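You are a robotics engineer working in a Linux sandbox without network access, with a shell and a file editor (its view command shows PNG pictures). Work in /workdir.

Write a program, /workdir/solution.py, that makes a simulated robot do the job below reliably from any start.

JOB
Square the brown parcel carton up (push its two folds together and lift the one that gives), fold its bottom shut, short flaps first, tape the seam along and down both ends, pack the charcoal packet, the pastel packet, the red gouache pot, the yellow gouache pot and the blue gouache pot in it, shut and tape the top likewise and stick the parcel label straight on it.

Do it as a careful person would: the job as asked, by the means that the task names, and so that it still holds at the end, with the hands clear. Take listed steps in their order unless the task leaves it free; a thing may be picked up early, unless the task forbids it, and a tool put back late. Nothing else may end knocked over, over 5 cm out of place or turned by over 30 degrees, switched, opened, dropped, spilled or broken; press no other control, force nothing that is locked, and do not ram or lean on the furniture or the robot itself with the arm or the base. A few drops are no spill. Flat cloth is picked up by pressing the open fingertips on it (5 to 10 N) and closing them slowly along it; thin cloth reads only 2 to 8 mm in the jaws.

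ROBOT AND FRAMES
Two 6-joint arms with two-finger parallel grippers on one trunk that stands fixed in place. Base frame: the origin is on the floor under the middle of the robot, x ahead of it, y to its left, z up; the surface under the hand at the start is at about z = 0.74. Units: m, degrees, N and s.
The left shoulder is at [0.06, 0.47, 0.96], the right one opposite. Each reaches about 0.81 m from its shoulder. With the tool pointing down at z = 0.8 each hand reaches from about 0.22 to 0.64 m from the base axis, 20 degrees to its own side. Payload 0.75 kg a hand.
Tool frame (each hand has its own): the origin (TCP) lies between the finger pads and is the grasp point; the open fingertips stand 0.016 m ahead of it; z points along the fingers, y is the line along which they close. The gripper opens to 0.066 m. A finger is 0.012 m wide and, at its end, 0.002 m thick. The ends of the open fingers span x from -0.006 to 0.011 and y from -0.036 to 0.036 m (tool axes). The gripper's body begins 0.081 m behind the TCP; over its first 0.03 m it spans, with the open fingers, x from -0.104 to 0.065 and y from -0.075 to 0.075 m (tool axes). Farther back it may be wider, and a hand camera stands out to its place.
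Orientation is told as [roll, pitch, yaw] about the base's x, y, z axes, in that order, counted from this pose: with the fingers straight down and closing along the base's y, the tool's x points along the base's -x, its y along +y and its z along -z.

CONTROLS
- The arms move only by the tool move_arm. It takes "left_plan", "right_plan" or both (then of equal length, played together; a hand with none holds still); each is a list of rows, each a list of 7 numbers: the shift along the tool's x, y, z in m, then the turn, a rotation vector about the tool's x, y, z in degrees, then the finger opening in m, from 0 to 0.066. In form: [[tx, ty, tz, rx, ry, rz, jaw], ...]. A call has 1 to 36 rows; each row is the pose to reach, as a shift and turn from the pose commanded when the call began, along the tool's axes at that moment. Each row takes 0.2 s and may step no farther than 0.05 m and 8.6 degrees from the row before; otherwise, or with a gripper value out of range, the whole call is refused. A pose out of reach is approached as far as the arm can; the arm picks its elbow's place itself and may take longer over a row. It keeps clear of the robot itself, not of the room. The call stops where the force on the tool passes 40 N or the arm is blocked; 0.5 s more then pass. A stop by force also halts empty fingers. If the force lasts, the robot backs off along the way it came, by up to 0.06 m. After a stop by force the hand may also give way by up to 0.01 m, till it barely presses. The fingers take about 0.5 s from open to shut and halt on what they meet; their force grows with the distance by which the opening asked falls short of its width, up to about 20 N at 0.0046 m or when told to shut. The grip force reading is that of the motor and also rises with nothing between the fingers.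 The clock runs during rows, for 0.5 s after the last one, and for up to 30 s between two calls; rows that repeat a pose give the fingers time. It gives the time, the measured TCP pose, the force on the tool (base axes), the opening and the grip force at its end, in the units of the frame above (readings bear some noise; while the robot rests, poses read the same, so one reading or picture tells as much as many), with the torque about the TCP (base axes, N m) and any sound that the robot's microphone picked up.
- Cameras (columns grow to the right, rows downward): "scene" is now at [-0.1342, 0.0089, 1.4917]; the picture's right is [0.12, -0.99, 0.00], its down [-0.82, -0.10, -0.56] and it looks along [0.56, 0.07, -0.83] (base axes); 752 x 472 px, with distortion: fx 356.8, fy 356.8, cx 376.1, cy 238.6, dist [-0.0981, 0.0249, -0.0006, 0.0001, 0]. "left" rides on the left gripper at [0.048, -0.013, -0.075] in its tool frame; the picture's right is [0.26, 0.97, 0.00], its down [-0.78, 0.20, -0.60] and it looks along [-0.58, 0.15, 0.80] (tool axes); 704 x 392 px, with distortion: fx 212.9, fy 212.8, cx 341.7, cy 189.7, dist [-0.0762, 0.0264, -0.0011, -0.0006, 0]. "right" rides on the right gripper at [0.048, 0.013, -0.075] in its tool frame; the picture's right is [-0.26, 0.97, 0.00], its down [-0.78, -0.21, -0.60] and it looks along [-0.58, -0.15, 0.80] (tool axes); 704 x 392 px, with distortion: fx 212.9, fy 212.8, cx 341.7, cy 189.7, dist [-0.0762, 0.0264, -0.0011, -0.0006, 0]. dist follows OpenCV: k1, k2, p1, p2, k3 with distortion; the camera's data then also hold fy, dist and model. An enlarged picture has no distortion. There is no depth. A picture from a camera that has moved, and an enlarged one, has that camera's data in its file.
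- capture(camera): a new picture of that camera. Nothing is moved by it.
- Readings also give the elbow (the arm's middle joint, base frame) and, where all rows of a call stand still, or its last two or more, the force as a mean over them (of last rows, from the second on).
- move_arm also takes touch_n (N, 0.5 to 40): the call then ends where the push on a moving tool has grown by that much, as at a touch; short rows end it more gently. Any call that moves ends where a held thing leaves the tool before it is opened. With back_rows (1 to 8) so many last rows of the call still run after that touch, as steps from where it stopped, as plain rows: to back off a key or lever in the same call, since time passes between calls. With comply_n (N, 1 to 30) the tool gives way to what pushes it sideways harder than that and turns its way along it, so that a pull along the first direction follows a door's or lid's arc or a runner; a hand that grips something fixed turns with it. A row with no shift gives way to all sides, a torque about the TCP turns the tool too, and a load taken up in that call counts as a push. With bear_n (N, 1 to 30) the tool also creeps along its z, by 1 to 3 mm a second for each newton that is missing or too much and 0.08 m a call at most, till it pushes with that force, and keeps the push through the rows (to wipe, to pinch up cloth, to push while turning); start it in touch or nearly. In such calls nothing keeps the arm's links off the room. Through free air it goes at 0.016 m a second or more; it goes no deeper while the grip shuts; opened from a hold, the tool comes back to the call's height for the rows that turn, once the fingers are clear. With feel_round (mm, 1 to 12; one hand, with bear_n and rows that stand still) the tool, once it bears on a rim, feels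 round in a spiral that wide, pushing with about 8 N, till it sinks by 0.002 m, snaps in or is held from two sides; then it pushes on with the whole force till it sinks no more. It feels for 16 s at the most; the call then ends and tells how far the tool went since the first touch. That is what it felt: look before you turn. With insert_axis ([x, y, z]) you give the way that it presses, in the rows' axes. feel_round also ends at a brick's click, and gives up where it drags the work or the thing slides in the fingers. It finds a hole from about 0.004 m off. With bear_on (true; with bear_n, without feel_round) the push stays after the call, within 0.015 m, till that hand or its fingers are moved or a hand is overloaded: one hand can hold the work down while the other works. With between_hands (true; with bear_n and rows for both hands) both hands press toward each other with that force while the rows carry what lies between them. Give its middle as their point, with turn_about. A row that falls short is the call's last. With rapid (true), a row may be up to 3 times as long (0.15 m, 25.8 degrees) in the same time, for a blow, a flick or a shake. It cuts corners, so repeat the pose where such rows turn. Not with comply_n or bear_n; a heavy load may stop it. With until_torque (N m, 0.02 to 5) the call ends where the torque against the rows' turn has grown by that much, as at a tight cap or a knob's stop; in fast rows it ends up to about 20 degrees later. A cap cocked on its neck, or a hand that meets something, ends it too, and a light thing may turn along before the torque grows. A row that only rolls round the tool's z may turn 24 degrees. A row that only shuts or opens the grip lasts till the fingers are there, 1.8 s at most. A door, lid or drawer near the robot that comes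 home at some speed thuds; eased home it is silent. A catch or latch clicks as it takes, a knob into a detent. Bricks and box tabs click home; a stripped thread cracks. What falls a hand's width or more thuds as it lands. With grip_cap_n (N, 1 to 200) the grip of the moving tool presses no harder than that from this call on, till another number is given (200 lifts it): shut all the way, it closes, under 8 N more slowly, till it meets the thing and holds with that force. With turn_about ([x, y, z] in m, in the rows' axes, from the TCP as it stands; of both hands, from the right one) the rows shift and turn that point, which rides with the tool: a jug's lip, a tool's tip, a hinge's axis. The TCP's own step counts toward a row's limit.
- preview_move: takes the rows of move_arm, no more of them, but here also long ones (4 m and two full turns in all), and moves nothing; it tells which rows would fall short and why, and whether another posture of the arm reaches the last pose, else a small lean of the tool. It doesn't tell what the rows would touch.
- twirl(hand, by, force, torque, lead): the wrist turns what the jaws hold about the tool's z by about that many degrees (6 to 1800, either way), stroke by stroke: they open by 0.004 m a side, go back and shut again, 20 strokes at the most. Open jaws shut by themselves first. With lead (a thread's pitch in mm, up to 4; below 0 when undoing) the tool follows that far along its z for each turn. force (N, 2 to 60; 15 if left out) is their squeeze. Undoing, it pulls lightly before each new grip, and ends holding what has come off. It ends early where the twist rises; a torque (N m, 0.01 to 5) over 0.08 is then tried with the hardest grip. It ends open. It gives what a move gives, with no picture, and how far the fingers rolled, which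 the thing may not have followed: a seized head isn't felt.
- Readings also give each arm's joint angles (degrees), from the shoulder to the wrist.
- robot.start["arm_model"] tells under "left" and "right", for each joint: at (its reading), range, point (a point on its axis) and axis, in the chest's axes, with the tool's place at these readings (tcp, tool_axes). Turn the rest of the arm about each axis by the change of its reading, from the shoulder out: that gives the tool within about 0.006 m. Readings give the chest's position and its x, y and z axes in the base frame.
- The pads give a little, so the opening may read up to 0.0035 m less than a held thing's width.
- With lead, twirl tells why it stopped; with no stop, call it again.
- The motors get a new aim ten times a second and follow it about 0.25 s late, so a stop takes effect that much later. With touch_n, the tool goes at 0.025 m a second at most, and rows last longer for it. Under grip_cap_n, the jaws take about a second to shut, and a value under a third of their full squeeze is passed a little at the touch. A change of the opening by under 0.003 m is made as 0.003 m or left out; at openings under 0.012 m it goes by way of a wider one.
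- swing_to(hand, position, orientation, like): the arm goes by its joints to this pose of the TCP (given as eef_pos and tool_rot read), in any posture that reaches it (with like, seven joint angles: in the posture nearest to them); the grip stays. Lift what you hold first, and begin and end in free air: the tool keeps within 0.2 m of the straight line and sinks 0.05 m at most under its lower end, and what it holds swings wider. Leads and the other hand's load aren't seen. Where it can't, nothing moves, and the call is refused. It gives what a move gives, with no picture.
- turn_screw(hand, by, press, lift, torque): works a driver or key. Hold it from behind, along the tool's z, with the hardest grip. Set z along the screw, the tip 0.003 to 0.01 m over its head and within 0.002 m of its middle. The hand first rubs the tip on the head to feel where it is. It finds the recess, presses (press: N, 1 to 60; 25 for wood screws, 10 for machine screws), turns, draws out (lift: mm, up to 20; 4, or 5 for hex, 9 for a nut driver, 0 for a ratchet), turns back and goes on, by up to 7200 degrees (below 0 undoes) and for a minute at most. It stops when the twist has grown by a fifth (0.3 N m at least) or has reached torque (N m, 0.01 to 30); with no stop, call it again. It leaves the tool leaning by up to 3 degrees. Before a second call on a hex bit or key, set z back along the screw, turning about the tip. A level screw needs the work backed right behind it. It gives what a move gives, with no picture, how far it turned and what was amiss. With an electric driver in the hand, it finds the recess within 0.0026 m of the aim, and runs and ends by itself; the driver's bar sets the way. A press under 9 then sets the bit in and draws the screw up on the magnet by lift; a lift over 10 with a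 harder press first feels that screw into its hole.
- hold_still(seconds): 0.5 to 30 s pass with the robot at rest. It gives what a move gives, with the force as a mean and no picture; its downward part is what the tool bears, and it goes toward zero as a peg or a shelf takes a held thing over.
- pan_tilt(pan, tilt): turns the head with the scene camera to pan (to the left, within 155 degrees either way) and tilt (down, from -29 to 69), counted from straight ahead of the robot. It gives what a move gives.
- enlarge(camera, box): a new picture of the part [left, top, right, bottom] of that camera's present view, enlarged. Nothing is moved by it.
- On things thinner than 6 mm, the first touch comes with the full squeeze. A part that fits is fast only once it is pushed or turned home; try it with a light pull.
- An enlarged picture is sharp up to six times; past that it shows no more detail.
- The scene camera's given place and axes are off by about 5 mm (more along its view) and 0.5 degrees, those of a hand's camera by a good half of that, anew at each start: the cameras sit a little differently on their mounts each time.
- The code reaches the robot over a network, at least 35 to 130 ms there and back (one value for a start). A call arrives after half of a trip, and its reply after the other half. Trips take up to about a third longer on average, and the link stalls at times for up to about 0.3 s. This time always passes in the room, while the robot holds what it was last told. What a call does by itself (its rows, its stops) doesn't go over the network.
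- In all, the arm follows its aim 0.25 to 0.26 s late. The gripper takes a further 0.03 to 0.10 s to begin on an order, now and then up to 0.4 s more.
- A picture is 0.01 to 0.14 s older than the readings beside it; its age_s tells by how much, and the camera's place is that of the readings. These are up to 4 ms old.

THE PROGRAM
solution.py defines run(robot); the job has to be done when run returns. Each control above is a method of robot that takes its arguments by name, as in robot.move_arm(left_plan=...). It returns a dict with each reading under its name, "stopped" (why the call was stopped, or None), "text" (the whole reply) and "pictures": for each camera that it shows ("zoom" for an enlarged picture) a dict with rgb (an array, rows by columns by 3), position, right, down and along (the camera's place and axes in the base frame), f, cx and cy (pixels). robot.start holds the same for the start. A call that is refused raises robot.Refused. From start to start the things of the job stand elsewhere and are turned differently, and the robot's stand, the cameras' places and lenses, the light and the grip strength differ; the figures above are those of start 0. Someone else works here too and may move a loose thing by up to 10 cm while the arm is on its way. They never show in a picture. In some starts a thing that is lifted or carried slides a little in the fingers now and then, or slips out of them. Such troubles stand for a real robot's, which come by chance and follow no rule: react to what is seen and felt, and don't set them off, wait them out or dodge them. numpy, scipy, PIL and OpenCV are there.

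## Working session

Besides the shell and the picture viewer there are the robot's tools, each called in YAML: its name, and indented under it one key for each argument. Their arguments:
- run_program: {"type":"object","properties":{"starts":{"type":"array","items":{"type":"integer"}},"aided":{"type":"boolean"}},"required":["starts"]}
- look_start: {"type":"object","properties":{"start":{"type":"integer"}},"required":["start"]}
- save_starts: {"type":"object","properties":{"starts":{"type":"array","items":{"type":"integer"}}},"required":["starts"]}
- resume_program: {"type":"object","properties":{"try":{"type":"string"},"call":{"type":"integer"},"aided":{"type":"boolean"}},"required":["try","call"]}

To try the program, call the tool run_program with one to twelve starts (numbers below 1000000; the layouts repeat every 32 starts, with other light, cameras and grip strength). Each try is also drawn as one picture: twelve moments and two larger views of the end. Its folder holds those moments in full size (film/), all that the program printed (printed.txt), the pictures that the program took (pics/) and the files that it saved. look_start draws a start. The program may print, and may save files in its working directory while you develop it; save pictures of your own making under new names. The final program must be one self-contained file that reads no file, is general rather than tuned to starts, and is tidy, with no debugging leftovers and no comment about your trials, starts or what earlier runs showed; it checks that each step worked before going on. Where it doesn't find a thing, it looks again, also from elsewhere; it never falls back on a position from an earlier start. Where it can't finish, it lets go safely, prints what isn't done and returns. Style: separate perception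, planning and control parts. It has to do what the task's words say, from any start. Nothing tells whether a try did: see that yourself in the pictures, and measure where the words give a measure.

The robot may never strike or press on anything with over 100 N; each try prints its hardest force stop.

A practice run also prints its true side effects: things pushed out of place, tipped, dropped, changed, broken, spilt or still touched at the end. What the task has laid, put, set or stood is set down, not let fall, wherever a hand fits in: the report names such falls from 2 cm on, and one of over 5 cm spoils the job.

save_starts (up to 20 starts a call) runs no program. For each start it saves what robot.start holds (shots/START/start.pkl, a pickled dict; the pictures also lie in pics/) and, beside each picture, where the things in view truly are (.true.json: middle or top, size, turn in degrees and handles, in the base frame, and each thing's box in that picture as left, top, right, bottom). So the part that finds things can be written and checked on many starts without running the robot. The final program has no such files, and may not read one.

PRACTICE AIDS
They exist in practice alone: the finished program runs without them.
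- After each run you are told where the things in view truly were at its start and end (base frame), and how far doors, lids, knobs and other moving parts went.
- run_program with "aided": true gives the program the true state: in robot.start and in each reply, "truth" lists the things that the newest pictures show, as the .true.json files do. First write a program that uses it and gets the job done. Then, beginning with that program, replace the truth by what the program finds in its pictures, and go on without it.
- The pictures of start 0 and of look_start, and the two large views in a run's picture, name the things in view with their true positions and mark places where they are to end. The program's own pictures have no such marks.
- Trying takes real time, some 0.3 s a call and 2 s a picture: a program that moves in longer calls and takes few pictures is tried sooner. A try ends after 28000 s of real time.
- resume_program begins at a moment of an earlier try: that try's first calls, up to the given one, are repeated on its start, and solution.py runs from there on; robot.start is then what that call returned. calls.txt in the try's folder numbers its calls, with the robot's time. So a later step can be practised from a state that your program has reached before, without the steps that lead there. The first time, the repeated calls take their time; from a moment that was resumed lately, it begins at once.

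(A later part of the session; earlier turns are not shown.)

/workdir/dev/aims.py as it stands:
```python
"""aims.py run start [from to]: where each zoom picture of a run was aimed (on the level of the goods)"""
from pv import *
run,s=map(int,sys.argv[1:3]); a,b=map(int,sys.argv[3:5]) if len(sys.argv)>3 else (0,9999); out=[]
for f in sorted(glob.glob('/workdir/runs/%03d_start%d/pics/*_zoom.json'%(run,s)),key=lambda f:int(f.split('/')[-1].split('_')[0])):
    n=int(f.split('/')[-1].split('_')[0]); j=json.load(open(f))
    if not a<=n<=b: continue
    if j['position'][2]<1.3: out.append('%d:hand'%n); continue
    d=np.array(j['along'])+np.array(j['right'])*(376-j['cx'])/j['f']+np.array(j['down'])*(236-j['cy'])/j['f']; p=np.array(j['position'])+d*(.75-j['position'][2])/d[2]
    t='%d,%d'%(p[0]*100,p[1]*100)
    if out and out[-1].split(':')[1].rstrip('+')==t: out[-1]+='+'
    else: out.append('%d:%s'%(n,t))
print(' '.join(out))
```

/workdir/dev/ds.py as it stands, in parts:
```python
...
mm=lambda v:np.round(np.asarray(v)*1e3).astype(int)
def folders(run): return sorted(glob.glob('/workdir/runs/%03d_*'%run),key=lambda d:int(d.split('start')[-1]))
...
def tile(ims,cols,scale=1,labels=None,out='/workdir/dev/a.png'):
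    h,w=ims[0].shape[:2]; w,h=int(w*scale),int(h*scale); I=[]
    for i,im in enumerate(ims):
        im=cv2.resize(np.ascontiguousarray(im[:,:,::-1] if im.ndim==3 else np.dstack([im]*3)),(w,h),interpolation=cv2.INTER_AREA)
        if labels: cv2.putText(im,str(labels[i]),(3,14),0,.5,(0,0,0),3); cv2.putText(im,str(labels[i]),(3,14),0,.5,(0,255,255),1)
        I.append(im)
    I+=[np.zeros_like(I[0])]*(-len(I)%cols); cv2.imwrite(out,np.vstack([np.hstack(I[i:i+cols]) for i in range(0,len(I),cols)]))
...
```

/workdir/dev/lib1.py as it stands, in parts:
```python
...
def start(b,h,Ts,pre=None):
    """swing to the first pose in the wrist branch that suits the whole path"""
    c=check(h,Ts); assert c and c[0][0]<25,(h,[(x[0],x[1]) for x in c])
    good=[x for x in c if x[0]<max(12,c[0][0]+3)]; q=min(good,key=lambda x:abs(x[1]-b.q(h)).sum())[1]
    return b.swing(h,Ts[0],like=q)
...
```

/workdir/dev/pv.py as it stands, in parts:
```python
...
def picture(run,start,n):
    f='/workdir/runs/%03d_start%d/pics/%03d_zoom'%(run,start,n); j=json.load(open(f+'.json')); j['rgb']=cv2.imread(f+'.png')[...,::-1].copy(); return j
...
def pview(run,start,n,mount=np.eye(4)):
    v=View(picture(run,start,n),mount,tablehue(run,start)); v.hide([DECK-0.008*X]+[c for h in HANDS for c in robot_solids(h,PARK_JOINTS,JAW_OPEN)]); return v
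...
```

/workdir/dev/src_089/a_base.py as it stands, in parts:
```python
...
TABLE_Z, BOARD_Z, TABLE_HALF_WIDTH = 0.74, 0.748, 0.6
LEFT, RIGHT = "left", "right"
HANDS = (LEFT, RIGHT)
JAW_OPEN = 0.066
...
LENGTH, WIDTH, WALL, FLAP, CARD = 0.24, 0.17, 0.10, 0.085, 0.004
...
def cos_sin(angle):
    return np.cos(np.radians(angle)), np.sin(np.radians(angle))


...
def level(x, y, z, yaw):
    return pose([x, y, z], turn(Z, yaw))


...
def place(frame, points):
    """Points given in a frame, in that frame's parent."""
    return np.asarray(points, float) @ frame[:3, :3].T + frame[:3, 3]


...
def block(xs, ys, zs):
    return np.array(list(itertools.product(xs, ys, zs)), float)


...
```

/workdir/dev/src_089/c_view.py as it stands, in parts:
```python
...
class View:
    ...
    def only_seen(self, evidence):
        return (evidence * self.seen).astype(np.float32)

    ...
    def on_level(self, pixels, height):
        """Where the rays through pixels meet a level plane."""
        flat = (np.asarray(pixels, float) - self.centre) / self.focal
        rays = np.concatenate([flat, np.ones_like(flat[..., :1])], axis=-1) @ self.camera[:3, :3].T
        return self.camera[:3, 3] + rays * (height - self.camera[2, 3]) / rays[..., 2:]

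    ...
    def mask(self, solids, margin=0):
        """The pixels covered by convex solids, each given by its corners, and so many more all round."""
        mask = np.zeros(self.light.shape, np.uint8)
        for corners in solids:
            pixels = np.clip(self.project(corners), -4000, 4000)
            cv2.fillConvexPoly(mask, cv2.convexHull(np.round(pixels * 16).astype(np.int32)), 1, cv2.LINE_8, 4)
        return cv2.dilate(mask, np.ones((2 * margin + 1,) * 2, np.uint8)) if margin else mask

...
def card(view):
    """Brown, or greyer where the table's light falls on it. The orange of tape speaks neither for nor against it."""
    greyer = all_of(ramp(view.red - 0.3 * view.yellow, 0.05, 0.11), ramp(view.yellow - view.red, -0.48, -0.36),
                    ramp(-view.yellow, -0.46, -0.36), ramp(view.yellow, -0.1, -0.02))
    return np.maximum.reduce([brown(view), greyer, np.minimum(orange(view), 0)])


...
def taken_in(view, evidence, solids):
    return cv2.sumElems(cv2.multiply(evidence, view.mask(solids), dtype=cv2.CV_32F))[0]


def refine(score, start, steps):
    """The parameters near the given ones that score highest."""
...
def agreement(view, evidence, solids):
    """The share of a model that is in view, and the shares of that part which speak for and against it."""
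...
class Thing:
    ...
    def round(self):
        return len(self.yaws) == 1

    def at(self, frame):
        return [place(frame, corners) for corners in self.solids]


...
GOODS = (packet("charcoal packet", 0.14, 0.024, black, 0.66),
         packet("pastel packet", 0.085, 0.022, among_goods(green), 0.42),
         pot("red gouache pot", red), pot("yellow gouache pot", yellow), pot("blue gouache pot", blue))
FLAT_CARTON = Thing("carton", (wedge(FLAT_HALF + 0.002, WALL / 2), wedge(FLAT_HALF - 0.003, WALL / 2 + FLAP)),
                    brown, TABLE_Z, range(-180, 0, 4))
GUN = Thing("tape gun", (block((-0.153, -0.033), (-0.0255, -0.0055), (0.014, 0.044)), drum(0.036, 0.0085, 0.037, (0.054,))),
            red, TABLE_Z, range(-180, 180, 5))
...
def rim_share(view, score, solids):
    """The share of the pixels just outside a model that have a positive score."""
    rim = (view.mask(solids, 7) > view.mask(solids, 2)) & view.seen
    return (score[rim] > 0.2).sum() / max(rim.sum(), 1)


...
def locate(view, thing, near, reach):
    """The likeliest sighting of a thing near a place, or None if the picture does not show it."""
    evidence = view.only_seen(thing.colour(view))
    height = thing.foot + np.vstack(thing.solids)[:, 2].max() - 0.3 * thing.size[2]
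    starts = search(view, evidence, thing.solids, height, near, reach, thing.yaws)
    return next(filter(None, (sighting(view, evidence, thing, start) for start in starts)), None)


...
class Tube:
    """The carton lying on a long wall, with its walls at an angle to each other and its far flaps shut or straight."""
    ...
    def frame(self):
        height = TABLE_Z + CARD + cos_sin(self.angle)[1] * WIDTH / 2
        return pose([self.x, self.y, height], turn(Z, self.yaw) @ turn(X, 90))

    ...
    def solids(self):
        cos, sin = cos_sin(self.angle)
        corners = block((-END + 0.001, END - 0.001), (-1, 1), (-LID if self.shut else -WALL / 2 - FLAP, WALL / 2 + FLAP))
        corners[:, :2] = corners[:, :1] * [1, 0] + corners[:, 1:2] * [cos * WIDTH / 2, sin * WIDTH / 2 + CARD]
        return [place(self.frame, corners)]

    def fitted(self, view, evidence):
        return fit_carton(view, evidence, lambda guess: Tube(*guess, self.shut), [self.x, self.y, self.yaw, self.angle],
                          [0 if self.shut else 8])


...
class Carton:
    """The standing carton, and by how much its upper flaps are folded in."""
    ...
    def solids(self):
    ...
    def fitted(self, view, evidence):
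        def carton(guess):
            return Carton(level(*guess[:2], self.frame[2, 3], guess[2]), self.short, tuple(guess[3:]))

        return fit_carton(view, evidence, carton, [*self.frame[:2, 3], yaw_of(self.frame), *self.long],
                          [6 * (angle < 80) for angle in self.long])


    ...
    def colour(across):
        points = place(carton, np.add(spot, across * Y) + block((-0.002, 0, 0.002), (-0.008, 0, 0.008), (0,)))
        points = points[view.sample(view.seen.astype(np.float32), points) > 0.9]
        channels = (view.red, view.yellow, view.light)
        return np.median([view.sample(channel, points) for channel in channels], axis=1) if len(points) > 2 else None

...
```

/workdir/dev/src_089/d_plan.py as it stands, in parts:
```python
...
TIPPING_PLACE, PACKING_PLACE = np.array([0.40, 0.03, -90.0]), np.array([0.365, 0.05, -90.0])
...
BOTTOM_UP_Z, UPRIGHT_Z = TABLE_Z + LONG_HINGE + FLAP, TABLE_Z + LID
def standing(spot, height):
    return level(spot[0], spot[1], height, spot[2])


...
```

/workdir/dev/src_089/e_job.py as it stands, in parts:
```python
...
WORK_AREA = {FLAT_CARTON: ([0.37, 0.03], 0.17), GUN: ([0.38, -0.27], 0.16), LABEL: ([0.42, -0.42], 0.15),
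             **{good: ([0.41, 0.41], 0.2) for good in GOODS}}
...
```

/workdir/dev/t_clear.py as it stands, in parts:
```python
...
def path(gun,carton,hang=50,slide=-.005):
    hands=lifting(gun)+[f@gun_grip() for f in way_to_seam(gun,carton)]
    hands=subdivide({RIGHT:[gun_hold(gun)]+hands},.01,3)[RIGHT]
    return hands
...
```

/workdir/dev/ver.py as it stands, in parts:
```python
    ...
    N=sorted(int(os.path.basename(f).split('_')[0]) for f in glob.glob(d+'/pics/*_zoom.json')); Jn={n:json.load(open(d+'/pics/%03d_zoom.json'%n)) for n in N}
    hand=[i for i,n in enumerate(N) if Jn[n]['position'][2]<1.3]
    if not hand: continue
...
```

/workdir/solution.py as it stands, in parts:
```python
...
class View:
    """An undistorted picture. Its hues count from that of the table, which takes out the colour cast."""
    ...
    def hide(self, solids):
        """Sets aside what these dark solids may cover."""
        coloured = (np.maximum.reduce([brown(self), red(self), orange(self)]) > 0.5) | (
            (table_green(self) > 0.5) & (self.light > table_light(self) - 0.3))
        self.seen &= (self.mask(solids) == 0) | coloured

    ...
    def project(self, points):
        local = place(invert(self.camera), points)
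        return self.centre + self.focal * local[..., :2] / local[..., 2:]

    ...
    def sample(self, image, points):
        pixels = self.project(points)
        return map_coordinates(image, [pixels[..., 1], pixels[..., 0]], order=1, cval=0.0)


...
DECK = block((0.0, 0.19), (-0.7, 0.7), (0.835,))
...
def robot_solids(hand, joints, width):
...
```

```bash
cd /workdir; cmp solution.py dev/final_089.py && echo same; diff -r dev/src dev/src_089 && echo srcsame; cd dev; cat > sweep.py <<'E'
"""sweep.py [starts]: the finding of things in the start pictures, against the truth"""
from ds import *
import json
from multiprocessing import Pool
def load(s):
    st=pickle.load(open('/workdir/shots/%d/start.pkl'%s,'rb')); p=dict(st['pictures']['scene'])
    K=np.array([[p['f'],0,p['cx']],[0,p['fy'],p['cy']],[0,0,1]]); k=2; K2=K*[[k],[k],[1]]
    m=cv2.initUndistortRectifyMap(K,np.array(p['dist'],float),None,K2,(752*k,472*k),cv2.CV_32FC1)
    p.update(rgb=cv2.remap(p['rgb'],*m,cv2.INTER_CUBIC),f=K2[0,0],cx=K2[0,2],cy=K2[1,2])
    v=View(p); spots=block(np.linspace(0.55, 0.85, 30), np.linspace(-0.05, 0.4, 30), (TABLE_Z,))
    hue=tuple(np.median(v.sample(h,spots)) for h in (v.red,v.yellow)); v=View(p,table_hue=hue)
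    J={h:np.array(st[h+'_joint angles']) for h in HANDS}
    v.hide([DECK-0.008*X]+[c for h in HANDS for c in robot_solids(h,np.delete(J[h],2)*(1 if h==LEFT else MIRROR_JOINTS),JAW_OPEN)]) if 'MIRROR_JOINTS' in globals() else v.hide([DECK-0.008*X])
    j=json.load(open('/workdir/shots/%d/pics/000_scene.true.json'%s)); j=j if isinstance(j,list) else j.get('things',j)
    return v,{t['name']:t for t in j}
def crop(v):
    c=v.project(np.array([.42,0,.74])).astype(int); im=np.pad(v.rgb,((400,400),(700,700),(0,0))); return im[c[1]+400-260:c[1]+400+160,c[0]+700-560:c[0]+700+560].astype(np.uint8)
def small(s): return crop(load(s)[0])
if __name__=='__main__':
    S=list(range(200,280))
    with Pool(4) as P: I=P.map(small,S)
    tile(I,8,.2,S)
E
nproc; grep -n "def joints\|def chain\|MIRROR" src/a_base.py src/b_control.py | head; python3 sweep.py
```

```text
same
srcsame
2
src/b_control.py:6:MIRROR = {LEFT: -1, RIGHT: 1}
src/b_control.py:17:def chain(hand, joints):
src/b_control.py:19:    side, shoulder = MIRROR[hand], SHOULDER[hand]
src/b_control.py:54:    side = MIRROR[hand]
src/b_control.py:204:    def joints(self, hand):
```

View /workdir/dev/a.png

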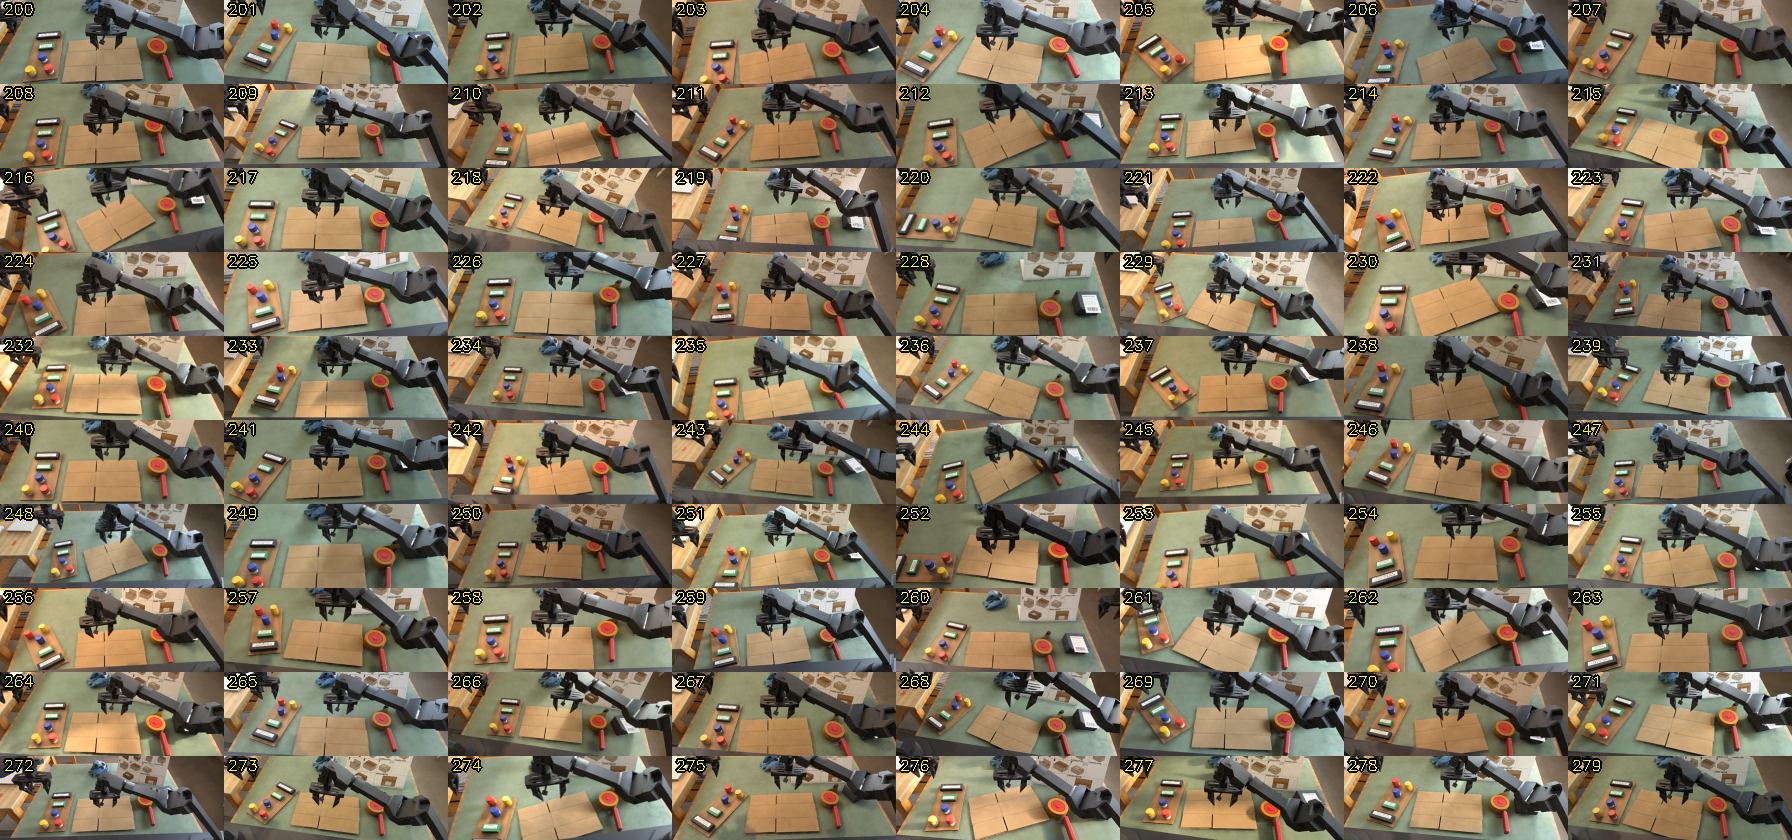

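```bash
cd /workdir/dev; sed -n 204,210p src/b_control.py; sed -n 225,262p src/b_control.py | grep -n "joint" ; cat > sweep2.py <<'E'
from sweep import *
def test(s):
    v,T=load(s); out=[]
    for t in (*GOODS,FLAT_CARTON,GUN):
        n={'tape gun':'red tape gun','carton':'carton back wall'}.get(t.name,t.name)
        if n not in T: continue
        c=np.array(T[n]['centre'][:2])
        if t is FLAT_CARTON: c=c-.0845*np.array(cos_sin(T['carton inside']['yaw']))
        r=locate(v,t,*WORK_AREA[t])
        if r is None: out.append((t.name,None,None))
        else: out.append((t.name,np.linalg.norm(r[0][:2,3]-c),r[1]))
    return s,out
if __name__=='__main__':
    S=list(map(int,sys.argv[1:])) or list(range(200,280))
    with Pool(2) as P: R=P.map(test,S)
    from collections import defaultdict
    D=defaultdict(list)
    for s,out in R:
        for n,e,m in out: D[n].append((s,e,m))
    for n,L in D.items():
        ok=[(s,e,m) for s,e,m in L if e is not None]
        print(n,len(L),'none',[s for s,e,m in L if e is None],'far',[(s,int(e*1e3)) for s,e,m in ok if e>.025],'median %.1f'%(1e3*np.median([e for s,e,m in ok])),'low marks',[(s,round(float(m),2)) for s,e,m in sorted(ok,key=lambda x:x[2])[:4]])
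E
time OMP_NUM_THREADS=1 python3 sweep2.py
```

```text
    def joints(self, hand):
        return self.told(hand)[1] + self.offset[hand]

    def width(self, hand):
        return self.reading[hand + "_grip_width"]

    def force(self, hand):
1:        aim.wanted, self.offset[hand] = tool_at(hand, aim.joints), offset
9:        joints = nearest_posture(hand, here, self.joints(hand))
10:        return Aim(here, self.joints(hand) if joints is None else joints, self.told(hand)[0])
12:    def _aim_next(self, hand, last, joints, wanted):
13:        drag = np.clip(last.drag + (joints - last.joints) / 0.12, -1, 1)
14:        sag, friction = sag_and_friction(hand, joints, self.load[hand])
15:        command = tool_at(hand, joints - self.offset[hand] + sag + friction * drag + self.trim[hand])
16:        return Aim(wanted, joints, command, drag)
21:            joints = nearest_posture(hand, wanted, aims[-1].joints)
22:            if joints is None or np.abs(joints - aims[-1].joints).max() > 100:
24:            aims.append(self._aim_next(hand, aims[-1], joints, wanted))
charcoal packet 80 none [217, 218, 229, 235, 245, 247, 248, 250, 253, 266, 273, 277] far [(232, 217), (264, 25)] median 9.9 low marks [(252, 0.42), (232, 0.47), (209, 0.49), (203, 0.52)]
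pastel packet 80 none [218, 234, 242, 248, 253, 260] far [] median 10.0 low marks [(215, 0.18), (221, 0.19), (209, 0.19), (272, 0.2)]
red gouache pot 80 none [] far [] median 9.4 low marks [(218, 0.3), (229, 0.47), (237, 0.55), (220, 0.55)]
yellow gouache pot 80 none [218] far [(216, 190), (262, 25)] median 9.9 low marks [(276, 0.21), (260, 0.39), (267, 0.54), (217, 0.55)]
blue gouache pot 80 none [] far [] median 9.6 low marks [(218, 0.39), (253, 0.4), (247, 0.45), (229, 0.46)]
tape gun 4 none [] far [] median 12.9 low marks [(215, 0.74), (213, 0.81), (245, 0.82), (260, 0.87)]
real	6m19.739s
user	10m12.172s
sys	0m2.034s
```

```bash
cd /workdir/dev; python3 - <<'E'
from pv import *
N=[310,314,324,325,342,360,375,389,403,417,423,432]
fs=sorted(int(f.split('/')[-1].split('_')[0]) for f in glob.glob('/workdir/runs/089_start114/pics/*_zoom.png'))
N=[n for n in fs if 310<=n<=432][:20]; print(N)
tile([picture(89,114,n)['rgb'] for n in N],5,.48,N,out='/workdir/dev/b.png')
E
sed -n 300,375p src/e_job.py
```

```text
[310, 314, 324, 331, 341, 342, 349, 359, 360, 365, 374, 375, 379, 388, 389, 393, 402, 403, 407, 416]
            frame = frames[first:first + 4][-1]
        arms.follow(holding([frame], 0.015), step=0.012)
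        arms.follow({hand: hold.way_to(hand, frame)[::-1] for hand in HANDS})
        self.park()

    def bring_carton(self, spot, distance, angle):
        """Sees to it that the standing carton is near enough to a place."""
        goal = standing(spot, self.carton.frame[2, 3])
        for attempt in range(TRIES):
            if close(self.look_at_carton(), goal, distance + 0.004 * attempt, angle + attempt):
                return
            frames = sliding(self.carton.frame, goal)
            if max(self.carton.short) < 45:
                self.carry_by_flaps(-1, [raised(frame, 0.003) for frame in frames] + [goal])
            else:
                self.carry_by_walls(sliding_hold(frames), frames)
            self.carton = replace(self.carton, frame=goal)
        raise Trouble("the carton cannot be brought into place")

    def tip_over(self):
        if isinstance(self.carton, Carton):
            self.bring_carton(TIPPING_PLACE, 0.02, 8)
            frames = tipping(self.carton.frame)
            self.carry_by_walls(TIPPING_HOLD, frames)
            self.look_at_carton(Tube(*frames[-1][:2, 3], yaw_of(frames[-1]), 90, shut=True))
        if isinstance(self.carton, Carton):
            raise Trouble("the carton is still standing")

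    # Folding --------------------------------------------------------------------------

    def seal(self, folding_place, taping_place):
        """Folds the upper flaps shut and tapes them."""
        if max(self.carton.long) > 30:
            self.look_at_carton(*self.carton.sprung())
        if max(self.carton.long) < 30:
            self.fold_short_flaps(folding_place)
            self.untaped, self.misses = {stroke: np.zeros(3) for stroke in STROKES}, Counter()
        if self.untaped:
            self.park()
            self.settle_gun()
            self.bring_carton(clear_of_gun(taping_place, self.gun), 0.012, 5)
            loose = min(self.carton.long) < 80 or not self.misses
            if loose:
                self.fold_long_flaps()
            else:
                self.steady_lid()
            self.take_gun()
            self.tape(astride=loose)
            self.withdraw()
        self.inspect_tape()

    def fold_short_flaps(self, spot):
        """Bends the short flaps in well beyond level, for them to stay about level."""
        self.bring_carton(spot, 0.03, 12)
        arms, carton = self.arms, self.carton.frame
        catches = {hand: 0 for hand in HANDS}

        def pushing(first, last):
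            angles = np.linspace(first, last, abs(last - first) // 10 + 1)
            return {hand: [on_short_flap(hand, carton @ pose(FLAP_SIDESTEPS[catches[hand]] * Y), angle) for angle in angles]
                    for hand in HANDS}

        self.go_to_carton({hand: PUSHING_JAW for hand in HANDS},
                          {hand: [raised(path[0], 0.06)] + path for hand, path in pushing(-20, SHORT_OVERBEND).items()})
        arms.follow(pushing(-20, 50), step=0.015)
        self.carton = replace(self.carton, short=(90, 90))
        while True:
            arms.follow(pushing(50, 140), step=0.015)
            show(arms, 'short1')
            caught = [hand for hand in HANDS if arms.lag(hand)[2] > 0.02]
            if not caught:
                arms.follow(pushing(140, SHORT_OVERBEND), step=0.015)
                show(arms, 'short')
                arms.wait(10 + 10 * min(self.failures, 2))
                arms.follow(pushing(SHORT_OVERBEND, 140))
            arms.follow(pushing(140, 50))
```

View /workdir/dev/b.png

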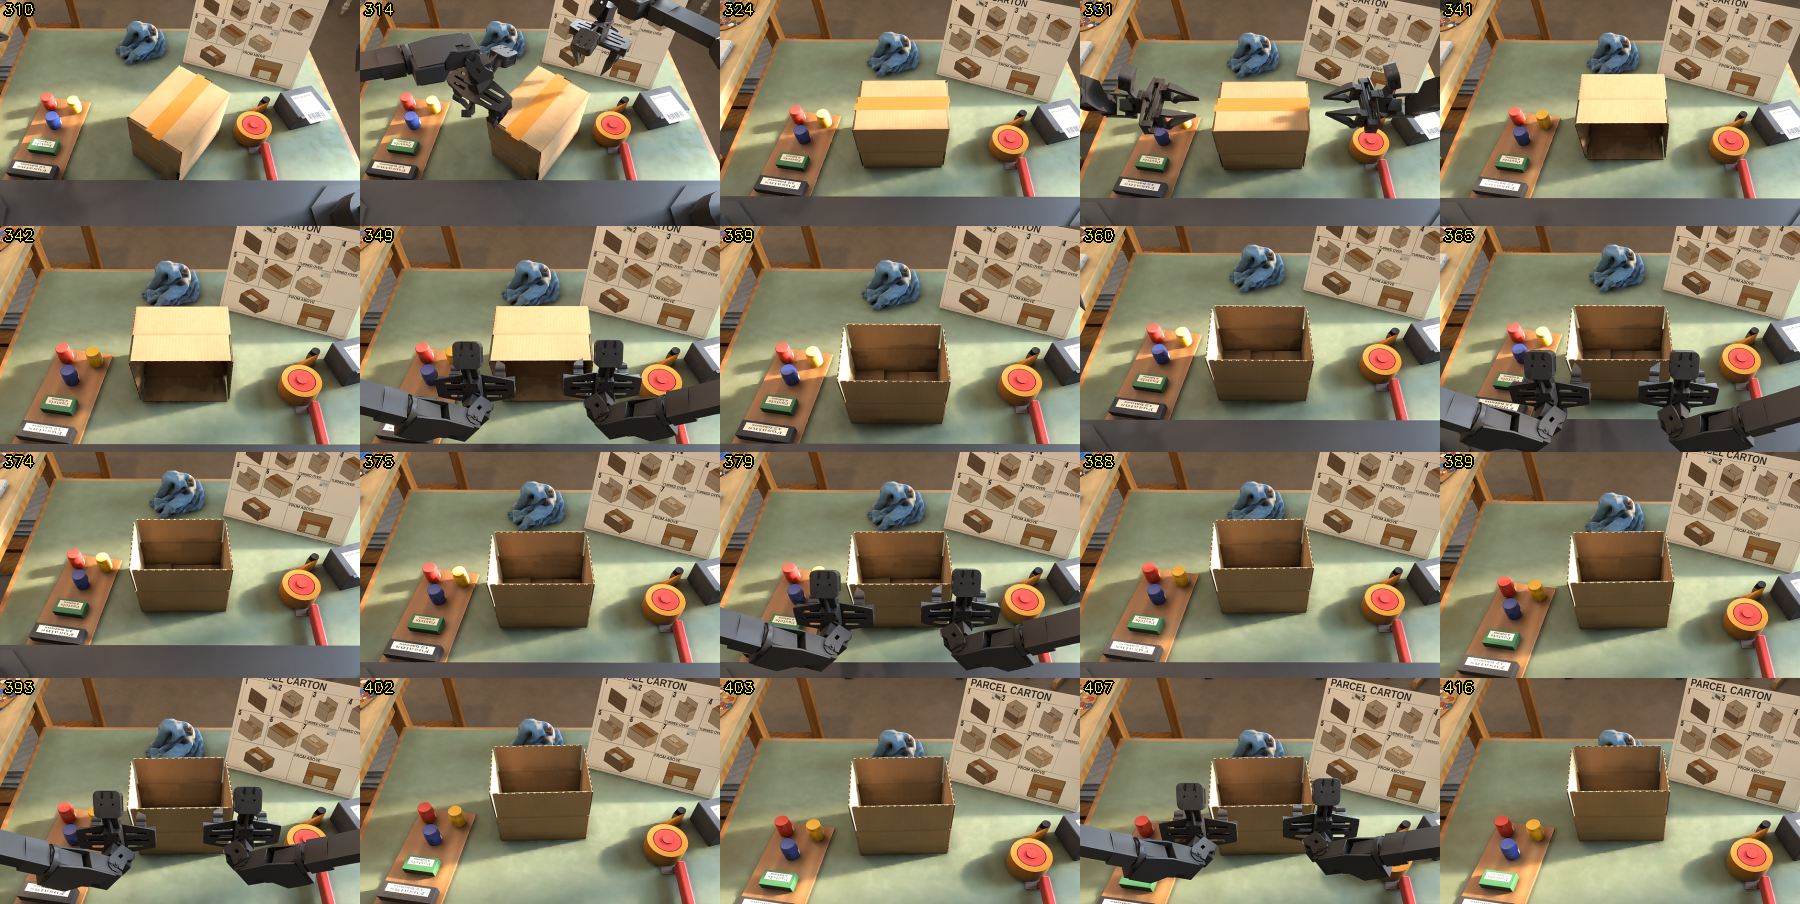

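```bash
cd /workdir/dev; sed -n 268,345p src/c_view.py; grep -n "def standing" -A8 src/d_plan.py | head -50; grep -n "_PLACE\b.*=\|_PLACE =" src/d_plan.py; python3 aims.py 89 114 0 131
```

```text
def hanging_label(tool, error, across, skew):
    """Corners of the label in a hand, whose place is in error by so much toward the label's free end."""
    sheet = block((LABEL_FREE - LABEL_LENGTH, LABEL_FREE), (-LABEL_WIDTH / 2, LABEL_WIDTH / 2), (0.0,))
    return place(tool @ invert(label_grip(across, skew)), sheet @ turn(Y, LABEL_DROOP).T + error * turn(Y, -LABEL_BEND) @ X)


def rim_share(view, score, solids):
    """The share of the pixels just outside a model that have a positive score."""
    rim = (view.mask(solids, 7) > view.mask(solids, 2)) & view.seen
    return (score[rim] > 0.2).sum() / max(rim.sum(), 1)


def sighting(view, evidence, thing, start):
    """The frame of a thing about a given x, y and yaw, and how well it fits there; None if it is not there."""
    def score(height, guess):
        return sum(taken_in(view, evidence, [corners]) for corners in thing.at(level(*guess[:2], height, guess[2])))

    found = start
    for foot in (thing.foot, TABLE_Z):
        found = refine(partial(score, foot), found, [0.006, 0.006, 0.0 if thing.round else 4.0])
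        frame = level(*found[:2], foot, found[2])
        if foot != BOARD_Z or rim_share(view, table_green(view), thing.at(frame)) < 0.8:
            break
    shown, for_it, against_it = agreement(view, evidence, thing.at(frame))
    rim = rim_share(view, evidence, thing.at(frame))
    on_table = abs(frame[1, 3]) < TABLE_HALF_WIDTH - 0.02
    fits = rim < 0.55 and shown > 0.36 and for_it > thing.share and against_it < 0.6 * min(for_it, 0.6)
    return (frame, for_it - against_it - rim) if on_table and fits else None


def locate(view, thing, near, reach):
    """The likeliest sighting of a thing near a place, or None if the picture does not show it."""
    evidence = view.only_seen(thing.colour(view))
    height = thing.foot + np.vstack(thing.solids)[:, 2].max() - 0.3 * thing.size[2]
    starts = search(view, evidence, thing.solids, height, near, reach, thing.yaws)
    return next(filter(None, (sighting(view, evidence, thing, start) for start in starts)), None)


def fit_carton(view, evidence, model, start, bends):
    """The model that best fits a carton that may have been moved; its parameters are x, y, yaw and some angles."""
    def score(guess):
        return taken_in(view, evidence, model(guess).solids())

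    changes = block(np.linspace(-0.09, 0.09, 7), np.linspace(-0.09, 0.09, 7), (-15, 0, 15))
    found = max(start + np.pad(changes, ((0, 0), (0, len(bends)))), key=score)
    for steps in ([0.02, 0.02, 8, *np.multiply(bends, 0.3)], [0.006, 0.006, 2, *bends]):
        found = refine(score, found, steps)
    return model(found)


@dataclass(frozen=True)
class Tube:
    """The carton lying on a long wall, with its walls at an angle to each other and its far flaps shut or straight."""
    x: float
    y: float
    yaw: float
    angle: float
    shut: bool = False

    @classmethod
    def of(cls, flat, angle):
        """The flat carton, opened to an angle."""
        return cls(*place(flat, (cos_sin(angle)[0] - 1) * WIDTH / 2 * X)[:2], yaw_of(flat), angle)

    @property
    def frame(self):
        height = TABLE_Z + CARD + cos_sin(self.angle)[1] * WIDTH / 2
        return pose([self.x, self.y, height], turn(Z, self.yaw) @ turn(X, 90))

    @property
    def flat(self):
        """The frame that it has when it is pressed flat."""
        return level(self.x, self.y, TABLE_Z, self.yaw) @ pose((1 - cos_sin(self.angle)[0]) * WIDTH / 2 * X)

    def solids(self):
        cos, sin = cos_sin(self.angle)
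166:def standing(spot, height):
167-    return level(spot[0], spot[1], height, spot[2])
168-
169-
170-def clear_of_gun(spot, gun):
171-    """A place for the carton, moved away from a gun that lies too far left, and turned to stay within reach."""
172-    return spot + np.clip(left_of_best(gun), 0.0, 0.035) * np.array([0.0, 1.0, 200.0])
173-
174-
--
188:def standing_up(carton, goal):
189-    """Frames that take the lying carton to where it stands."""
190-    lifted = pose([0.45, 0.02, 0.93], goal[:3, :3] @ turn(X, 90))
191-    return [raised(carton, 0.01), raised(carton, 0.05), lifted, raised(blend(lifted, goal, 0.5), 0.025),
192-            raised(goal, 0.03), goal]
193-
194-
195-@dataclass(frozen=True)
196-class Hold:
57:SQUARING_PLACE = np.array([0.485, 0.02, -90.0])
112:    x, y, yaw = SQUARING_PLACE + min(changes, key=cost)
159:FOLDING_PLACE = np.array([0.35, 0.0, -90.0])
160:BOTTOM_TAPING_PLACE, TOP_TAPING_PLACE = np.array([0.352, -0.066, -37.0]), np.array([0.374, -0.067, -37.0])
161:TIPPING_PLACE, PACKING_PLACE = np.array([0.40, 0.03, -90.0]), np.array([0.365, 0.05, -90.0])
162:LABELLING_PLACE = np.array([0.345, 0.02, -105.0])
9:65,15 12:48,11 14:50,-10 17:42,12 19:35,-10 22:55,9 24:55,-12 26:44,9 29:50,11 33:48,-11 35:49,10 38:42,-11 40:35,10 43:55,-9 45:55,12 47:44,-9 50:50,-11 52:37,-28 54:48,-48 57:36,-28 66:33,-31 69:36,3 70:41,0+ 75:26,0 80:48,2 83:55,3 88:48,2 93:49,2
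```

```bash
cd /workdir/dev; sed -n 343,385p src/c_view.py; cat > /tmp/u.py <<'E'
import sys; sys.path.insert(0,'/workdir/dev')
from pv import *
w=pview(89,114,70); flat=locate(pview(89,114,69),FLAT_CARTON,*WORK_AREA[FLAT_CARTON])[0]
alike=cv2.dilate((card(w)>-0.5).astype(np.uint8),np.ones((3,3),np.uint8)); alike=(alike>w.mask(FLAT_CARTON.at(flat),6)).astype(np.float32)
goal=standing(PACKING_PLACE,UPRIGHT_Z); ims=[]
for n,x in((341,.5),(359,.5),(374,.45),(388,.5)):
    v=pview(89,114,n); table=v.on_level(np.dstack(np.indices(v.seen.shape)[::-1]),TABLE_Z); v.seen&=w.sample(alike,table)<.5
    ev=v.only_seen(card(v)); im=v.rgb[...,::-1].astype(np.uint8).copy(); e=cv2.cvtColor((127+127*ev).astype(np.uint8),cv2.COLOR_GRAY2BGR)
    for st,col in((Carton(goal),(0,255,0)),(Tube(x,.04,-90,90,True),(0,0,255))):
        f=st.fitted(v,ev); print(n,type(f).__name__,mm(f.frame[:3,3]),round(taken_in(v,ev,f.solids())),np.round(agreement(v,ev,f.solids()),2),getattr(f,'angle',None) or (f.long,f.short))
        for c in f.solids():
            for i in(im,e): cv2.polylines(i,[cv2.convexHull(v.project(c).astype(np.int32))],True,col,1)
    ims.append(np.hstack([im[:,130:620],e[:,130:620]]))
cv2.imwrite('a.png',np.vstack([np.hstack(ims[:2]),np.hstack(ims[2:])]))
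E
OMP_NUM_THREADS=1 python3 /tmp/u.py
```

```text
    def solids(self):
        cos, sin = cos_sin(self.angle)
        corners = block((-END + 0.001, END - 0.001), (-1, 1), (-LID if self.shut else -WALL / 2 - FLAP, WALL / 2 + FLAP))
        corners[:, :2] = corners[:, :1] * [1, 0] + corners[:, 1:2] * [cos * WIDTH / 2, sin * WIDTH / 2 + CARD]
        return [place(self.frame, corners)]

    def fitted(self, view, evidence):
        return fit_carton(view, evidence, lambda guess: Tube(*guess, self.shut), [self.x, self.y, self.yaw, self.angle],
                          [0 if self.shut else 8])


@dataclass(frozen=True)
class Carton:
    """The standing carton, and by how much its upper flaps are folded in."""
    frame: np.ndarray
    short: tuple = (0.0, 0.0)
    long: tuple = (0.0, 0.0)

    def solids(self):
        solids = [block((-END, END), (-SIDE, SIDE), (TABLE_Z - self.frame[2, 3], LONG_HINGE))]
        for angles, axis, reach, half, height in ((self.short, X, END, SIDE - 0.006, SHORT_HINGE),
                                                  (self.long, Y, SIDE, END - 0.004, LONG_HINGE)):
            for side, angle in zip((-1, 1), angles):
                cos, sin = cos_sin(angle)
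                axes = np.column_stack([cos * Z - sin * side * axis, np.cross(Z, axis), sin * Z + cos * side * axis])
                hinge = side * (reach - CARD / 2) * axis + height * Z
                solids.append(place(pose(hinge, axes), block((0, FLAP), (-half, half), (-CARD / 2, CARD / 2))))
        return [place(self.frame, corners) for corners in solids]

    def sprung(self):
        """The states that it may be in once its folded long flaps are let go."""
        return [replace(self, long=(angle, angle)) for angle in (0, 45, 90)]

    def fitted(self, view, evidence):
        def carton(guess):
            return Carton(level(*guess[:2], self.frame[2, 3], guess[2]), self.short, tuple(guess[3:]))

        return fit_carton(view, evidence, carton, [*self.frame[:2, 3], yaw_of(self.frame), *self.long],
                          [6 * (angle < 80) for angle in self.long])


def taped(view, carton, spot, contrast):
341 Carton [436  27 793] 15276 [0.85 0.71 0.09] ((np.float64(-1.4643838689268565), np.float64(7.291065872711907)), (0.0, 0.0))
341 Tube [481  29 829] 15488 [0.85 0.71 0.09] 90.0
359 Carton [365  45 793] 35287 [0.88 0.93 0.05] ((np.float64(1.6279378679593566), np.float64(1.2725579144966215)), (0.0, 0.0))
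359 Tube [411  43 829] 35415 [0.88 0.94 0.04] 90.0
374 Carton [412  44 793] 28997 [0.87 0.92 0.05] ((np.float64(6.630823659758887), np.float64(1.0915037945995658)), (0.0, 0.0))
374 Tube [458  42 829] 29121 [0.87 0.93 0.04] 90.0
388 Carton [460  41 793] 30045 [0.86 0.93 0.04] ((np.float64(3.7468717217689838), np.float64(1.7967705268203167)), (0.0, 0.0))
388 Tube [506  40 829] 30220 [0.86 0.94 0.03] 90.0
```

View /workdir/dev/a.png

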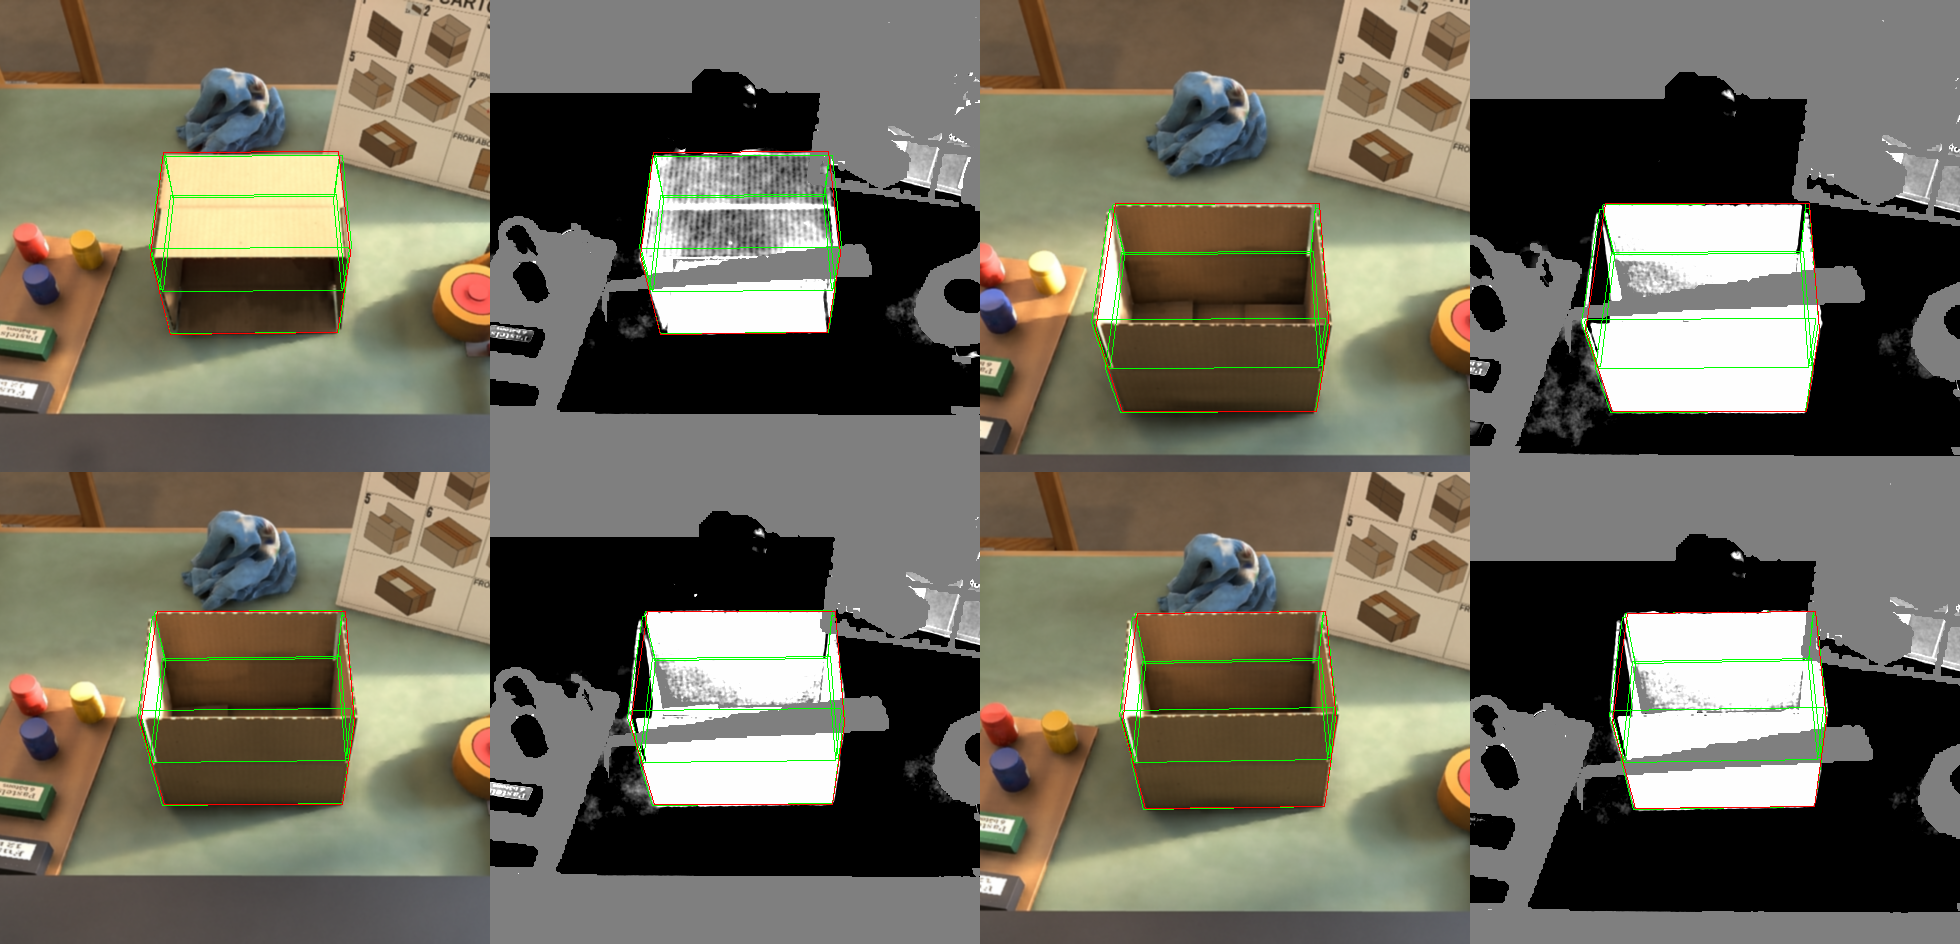

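```bash
cd /workdir/dev; cat > mouth.py <<'E'
from pv import *
from multiprocessing import Pool
def groups(run,s):
    out=[]
    for f in sorted(glob.glob('/workdir/runs/%03d_start%d/pics/*_zoom.json'%(run,s)),key=lambda f:int(f.split('/')[-1].split('_')[0])):
        n=int(f.split('/')[-1].split('_')[0]); j=json.load(open(f))
        if j['position'][2]<1.3: out.append(('hand',[n])); continue
        d=np.array(j['along'])+np.array(j['right'])*(376-j['cx'])/j['f']+np.array(j['down'])*(236-j['cy'])/j['f']; p=np.array(j['position'])+d*(.75-j['position'][2])/d[2]
        t=(round(p[0]*1000),round(p[1]*1000))
        if out and out[-1][0]==t: out[-1][1].append(n)
        else: out.append((t,[n]))
    return out
def shade(v,f):
    def light(y,z): return np.median(v.sample(v.light,place(f.frame,block(np.linspace(-.07,.07,15),y,z))))
    front=WALL/2+FLAP
    return light((WIDTH/2,),front-np.linspace(.01,.04,4))-light(WIDTH/2-np.linspace(.015,.05,4),(front,))
def one(a):
    run,s=a; G=groups(run,s)
    if not any(g[0]=='hand' for g in G): return None
    G=G[[g[0] for g in G].index('hand'):]; k=[i for i,g in enumerate(G) if g[0]!='hand' and g[0][0]>535 and len(g[1])==3 and abs(g[0][1])<90]
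    if not k: return None
    k=k[0]; R=[]
    for n,x,other in((G[k-1][1][0],.44,Carton(standing(TIPPING_PLACE,BOTTOM_UP_Z),(90,90),(90,90))),(G[k][1][0],.48,Carton(standing(TIPPING_PLACE,BOTTOM_UP_Z),(90,90),(90,90))),(G[k][1][2],.42,Carton(standing(PACKING_PLACE,UPRIGHT_Z)))):
        v=pview(run,s,n); tb=v.on_level(np.dstack(np.indices(v.seen.shape)[::-1]),TABLE_Z); v.seen&=(np.abs(tb[...,1]-.03)<.2)&(tb[...,0]<.85); ev=v.only_seen(card(v))
        f=Tube(x,.04,-90,90,True).fitted(v,ev); o=other.fitted(v,ev)
        top=place(f.frame,block(np.linspace(-.07,.07,15),(WIDTH/2,),np.linspace(-.02,.11,30)))
        R.append('%5.2f (%.3f)'%(shade(v,f),taken_in(v,ev,f.solids())/taken_in(v,ev,o.solids())))
    return '%d %3d  bottom-up %s  lying %s  upright %s'%(run,s,*R)
if __name__=='__main__':
    A=[(r,int(d.split('start')[-1])) for r in(72,85,89) for d in folders(r)]
    with Pool(2) as P:
        for r in P.imap(one,A): print(r)
E
time OMP_NUM_THREADS=1 python3 mouth.py; cat > /tmp/p.py <<'E'
import sys; sys.path.insert(0,'/workdir/dev')
from sweep import *
ims=[];L=[]
for s,k in [(217,0),(218,0),(229,0),(235,0),(245,0),(247,0),(248,0),(250,0),(253,0),(266,0),(273,0),(277,0),(232,0),(218,1),(234,1),(242,1),(248,1),(253,1),(260,1),(218,3),(216,3),(276,3)]:
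    v,T=load(s); t=GOODS[k]; ev=v.only_seen(t.colour(v)); c=T[t.name]
    st=refine(lambda g:taken_in(v,ev,t.at(level(*g[:2],BOARD_Z,g[2]))),[*c['centre'][:2],c.get('yaw',0)],[.004,.004,2]); F=level(*st[:2],BOARD_Z,st[2])
    print(s,t.name,np.round(agreement(v,ev,t.at(F)),2),round(rim_share(v,ev,t.at(F)),2),'hue',np.round([np.median(h[v.mask(t.at(F))>0]) for h in(v.red,v.yellow)],2))
    p=v.project(F[:3,3]).astype(int); cut=lambda im:np.pad(im,((99,99),(99,99),(0,0)))[p[1]+99-55:p[1]+99+45,p[0]+99-75:p[0]+99+75]
    ims.append(np.hstack([cut(v.rgb),cut(np.dstack([127+127*ev]*3))]).astype(np.uint8)); L.append(s)
tile(ims,4,1.5,L)
E
python3 /tmp/p.py
```

```text
72  16  bottom-up  0.99 (1.000)  lying  1.70 (1.017)  upright  0.02 (0.993)
None
None
72  19  bottom-up  0.89 (1.010)  lying  1.46 (1.019)  upright -0.62 (0.996)
72  20  bottom-up  0.99 (1.002)  lying  1.67 (1.014)  upright -0.14 (0.997)
72  21  bottom-up  1.12 (0.999)  lying  1.91 (1.016)  upright  0.08 (0.998)
72  22  bottom-up  1.00 (1.006)  lying  1.62 (1.019)  upright -0.17 (0.996)
None
None
None
85  26  bottom-up  1.07 (1.009)  lying  1.73 (1.018)  upright  0.03 (0.992)
85  27  bottom-up  1.01 (0.991)  lying  1.72 (1.005)  upright -0.03 (0.983)
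85  28  bottom-up  1.09 (1.004)  lying  1.86 (1.013)  upright  0.11 (1.000)
None
85  30  bottom-up  1.12 (1.004)  lying  1.80 (1.020)  upright -0.06 (0.995)
85  31  bottom-up  0.96 (1.007)  lying  1.58 (1.013)  upright -0.13 (0.995)
85  49  bottom-up  0.95 (1.010)  lying  1.56 (1.019)  upright -0.23 (0.993)
85  50  bottom-up  1.13 (1.002)  lying  1.82 (1.014)  upright  0.01 (0.992)
None
85  55  bottom-up  1.13 (0.999)  lying  1.90 (1.008)  upright  0.02 (0.995)
None
89 101  bottom-up  1.10 (1.007)  lying  1.66 (1.018)  upright -0.69 (0.994)
None
89 108  bottom-up  0.96 (1.002)  lying  1.68 (1.015)  upright  0.04 (0.994)
89 110  bottom-up  1.05 (1.009)  lying  1.64 (1.014)  upright  0.02 (0.993)
89 114  bottom-up -0.20 (1.004)  lying -0.35 (1.006)  upright -0.26 (1.001)
89 121  bottom-up  1.15 (1.000)  lying  1.69 (1.009)  upright -0.25 (0.993)
89 123  bottom-up  1.00 (0.985)  lying  1.69 (0.997)  upright -0.03 (0.980)
89 124  bottom-up  0.86 (1.009)  lying  1.44 (1.015)  upright -0.44 (1.000)
None
217 charcoal packet [1.   0.6  0.21] 0.0 hue [ 0.1  -0.09]
218 charcoal packet [1.   0.56 0.3 ] 0.0 hue [ 0.08 -0.08]
229 charcoal packet [1.   0.48 0.4 ] 0.0 hue [ 0.09 -0.09]
235 charcoal packet [1.   0.59 0.26] 0.0 hue [ 0.1  -0.07]
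245 charcoal packet [1.   0.65 0.14] 0.0 hue [ 0.09 -0.11]
247 charcoal packet [1.   0.44 0.33] 0.0 hue [ 0.07 -0.07]
248 charcoal packet [1.   0.56 0.19] 0.0 hue [ 0.1  -0.08]
250 charcoal packet [1.   0.44 0.32] 0.0 hue [ 0.09 -0.05]
253 charcoal packet [1.   0.5  0.32] 0.0 hue [ 0.08 -0.07]
266 charcoal packet [1.   0.62 0.16] 0.0 hue [ 0.1  -0.11]
273 charcoal packet [1.   0.52 0.32] 0.0 hue [ 0.09 -0.08]
277 charcoal packet [1.   0.6  0.19] 0.0 hue [ 0.1  -0.09]
232 charcoal packet [1.   0.65 0.2 ] 0.0 hue [ 0.12 -0.09]
218 pastel packet [1.   0.43 0.26] 0.0 hue [-0.11  0.13]
234 pastel packet [1.   0.42 0.26] 0.0 hue [-0.11  0.12]
242 pastel packet [1.   0.41 0.21] 0.0 hue [-0.09  0.07]
248 pastel packet [1.   0.42 0.39] 0.0 hue [-0.1   0.13]
253 pastel packet [1.   0.42 0.25] 0.0 hue [-0.1   0.14]
260 pastel packet [1.   0.39 0.24] 0.0 hue [-0.09  0.1 ]
218 yellow gouache pot [1.   0.44 0.5 ] 0.0 hue [0.16 0.18]
216 yellow gouache pot [1.   0.4  0.33] 0.0 hue [0.2  0.23]
276 yellow gouache pot [1.   0.61 0.31] 0.06 hue [0.09 0.32]
real	1m25.694s
user	2m15.659s
sys	0m1.665s
```

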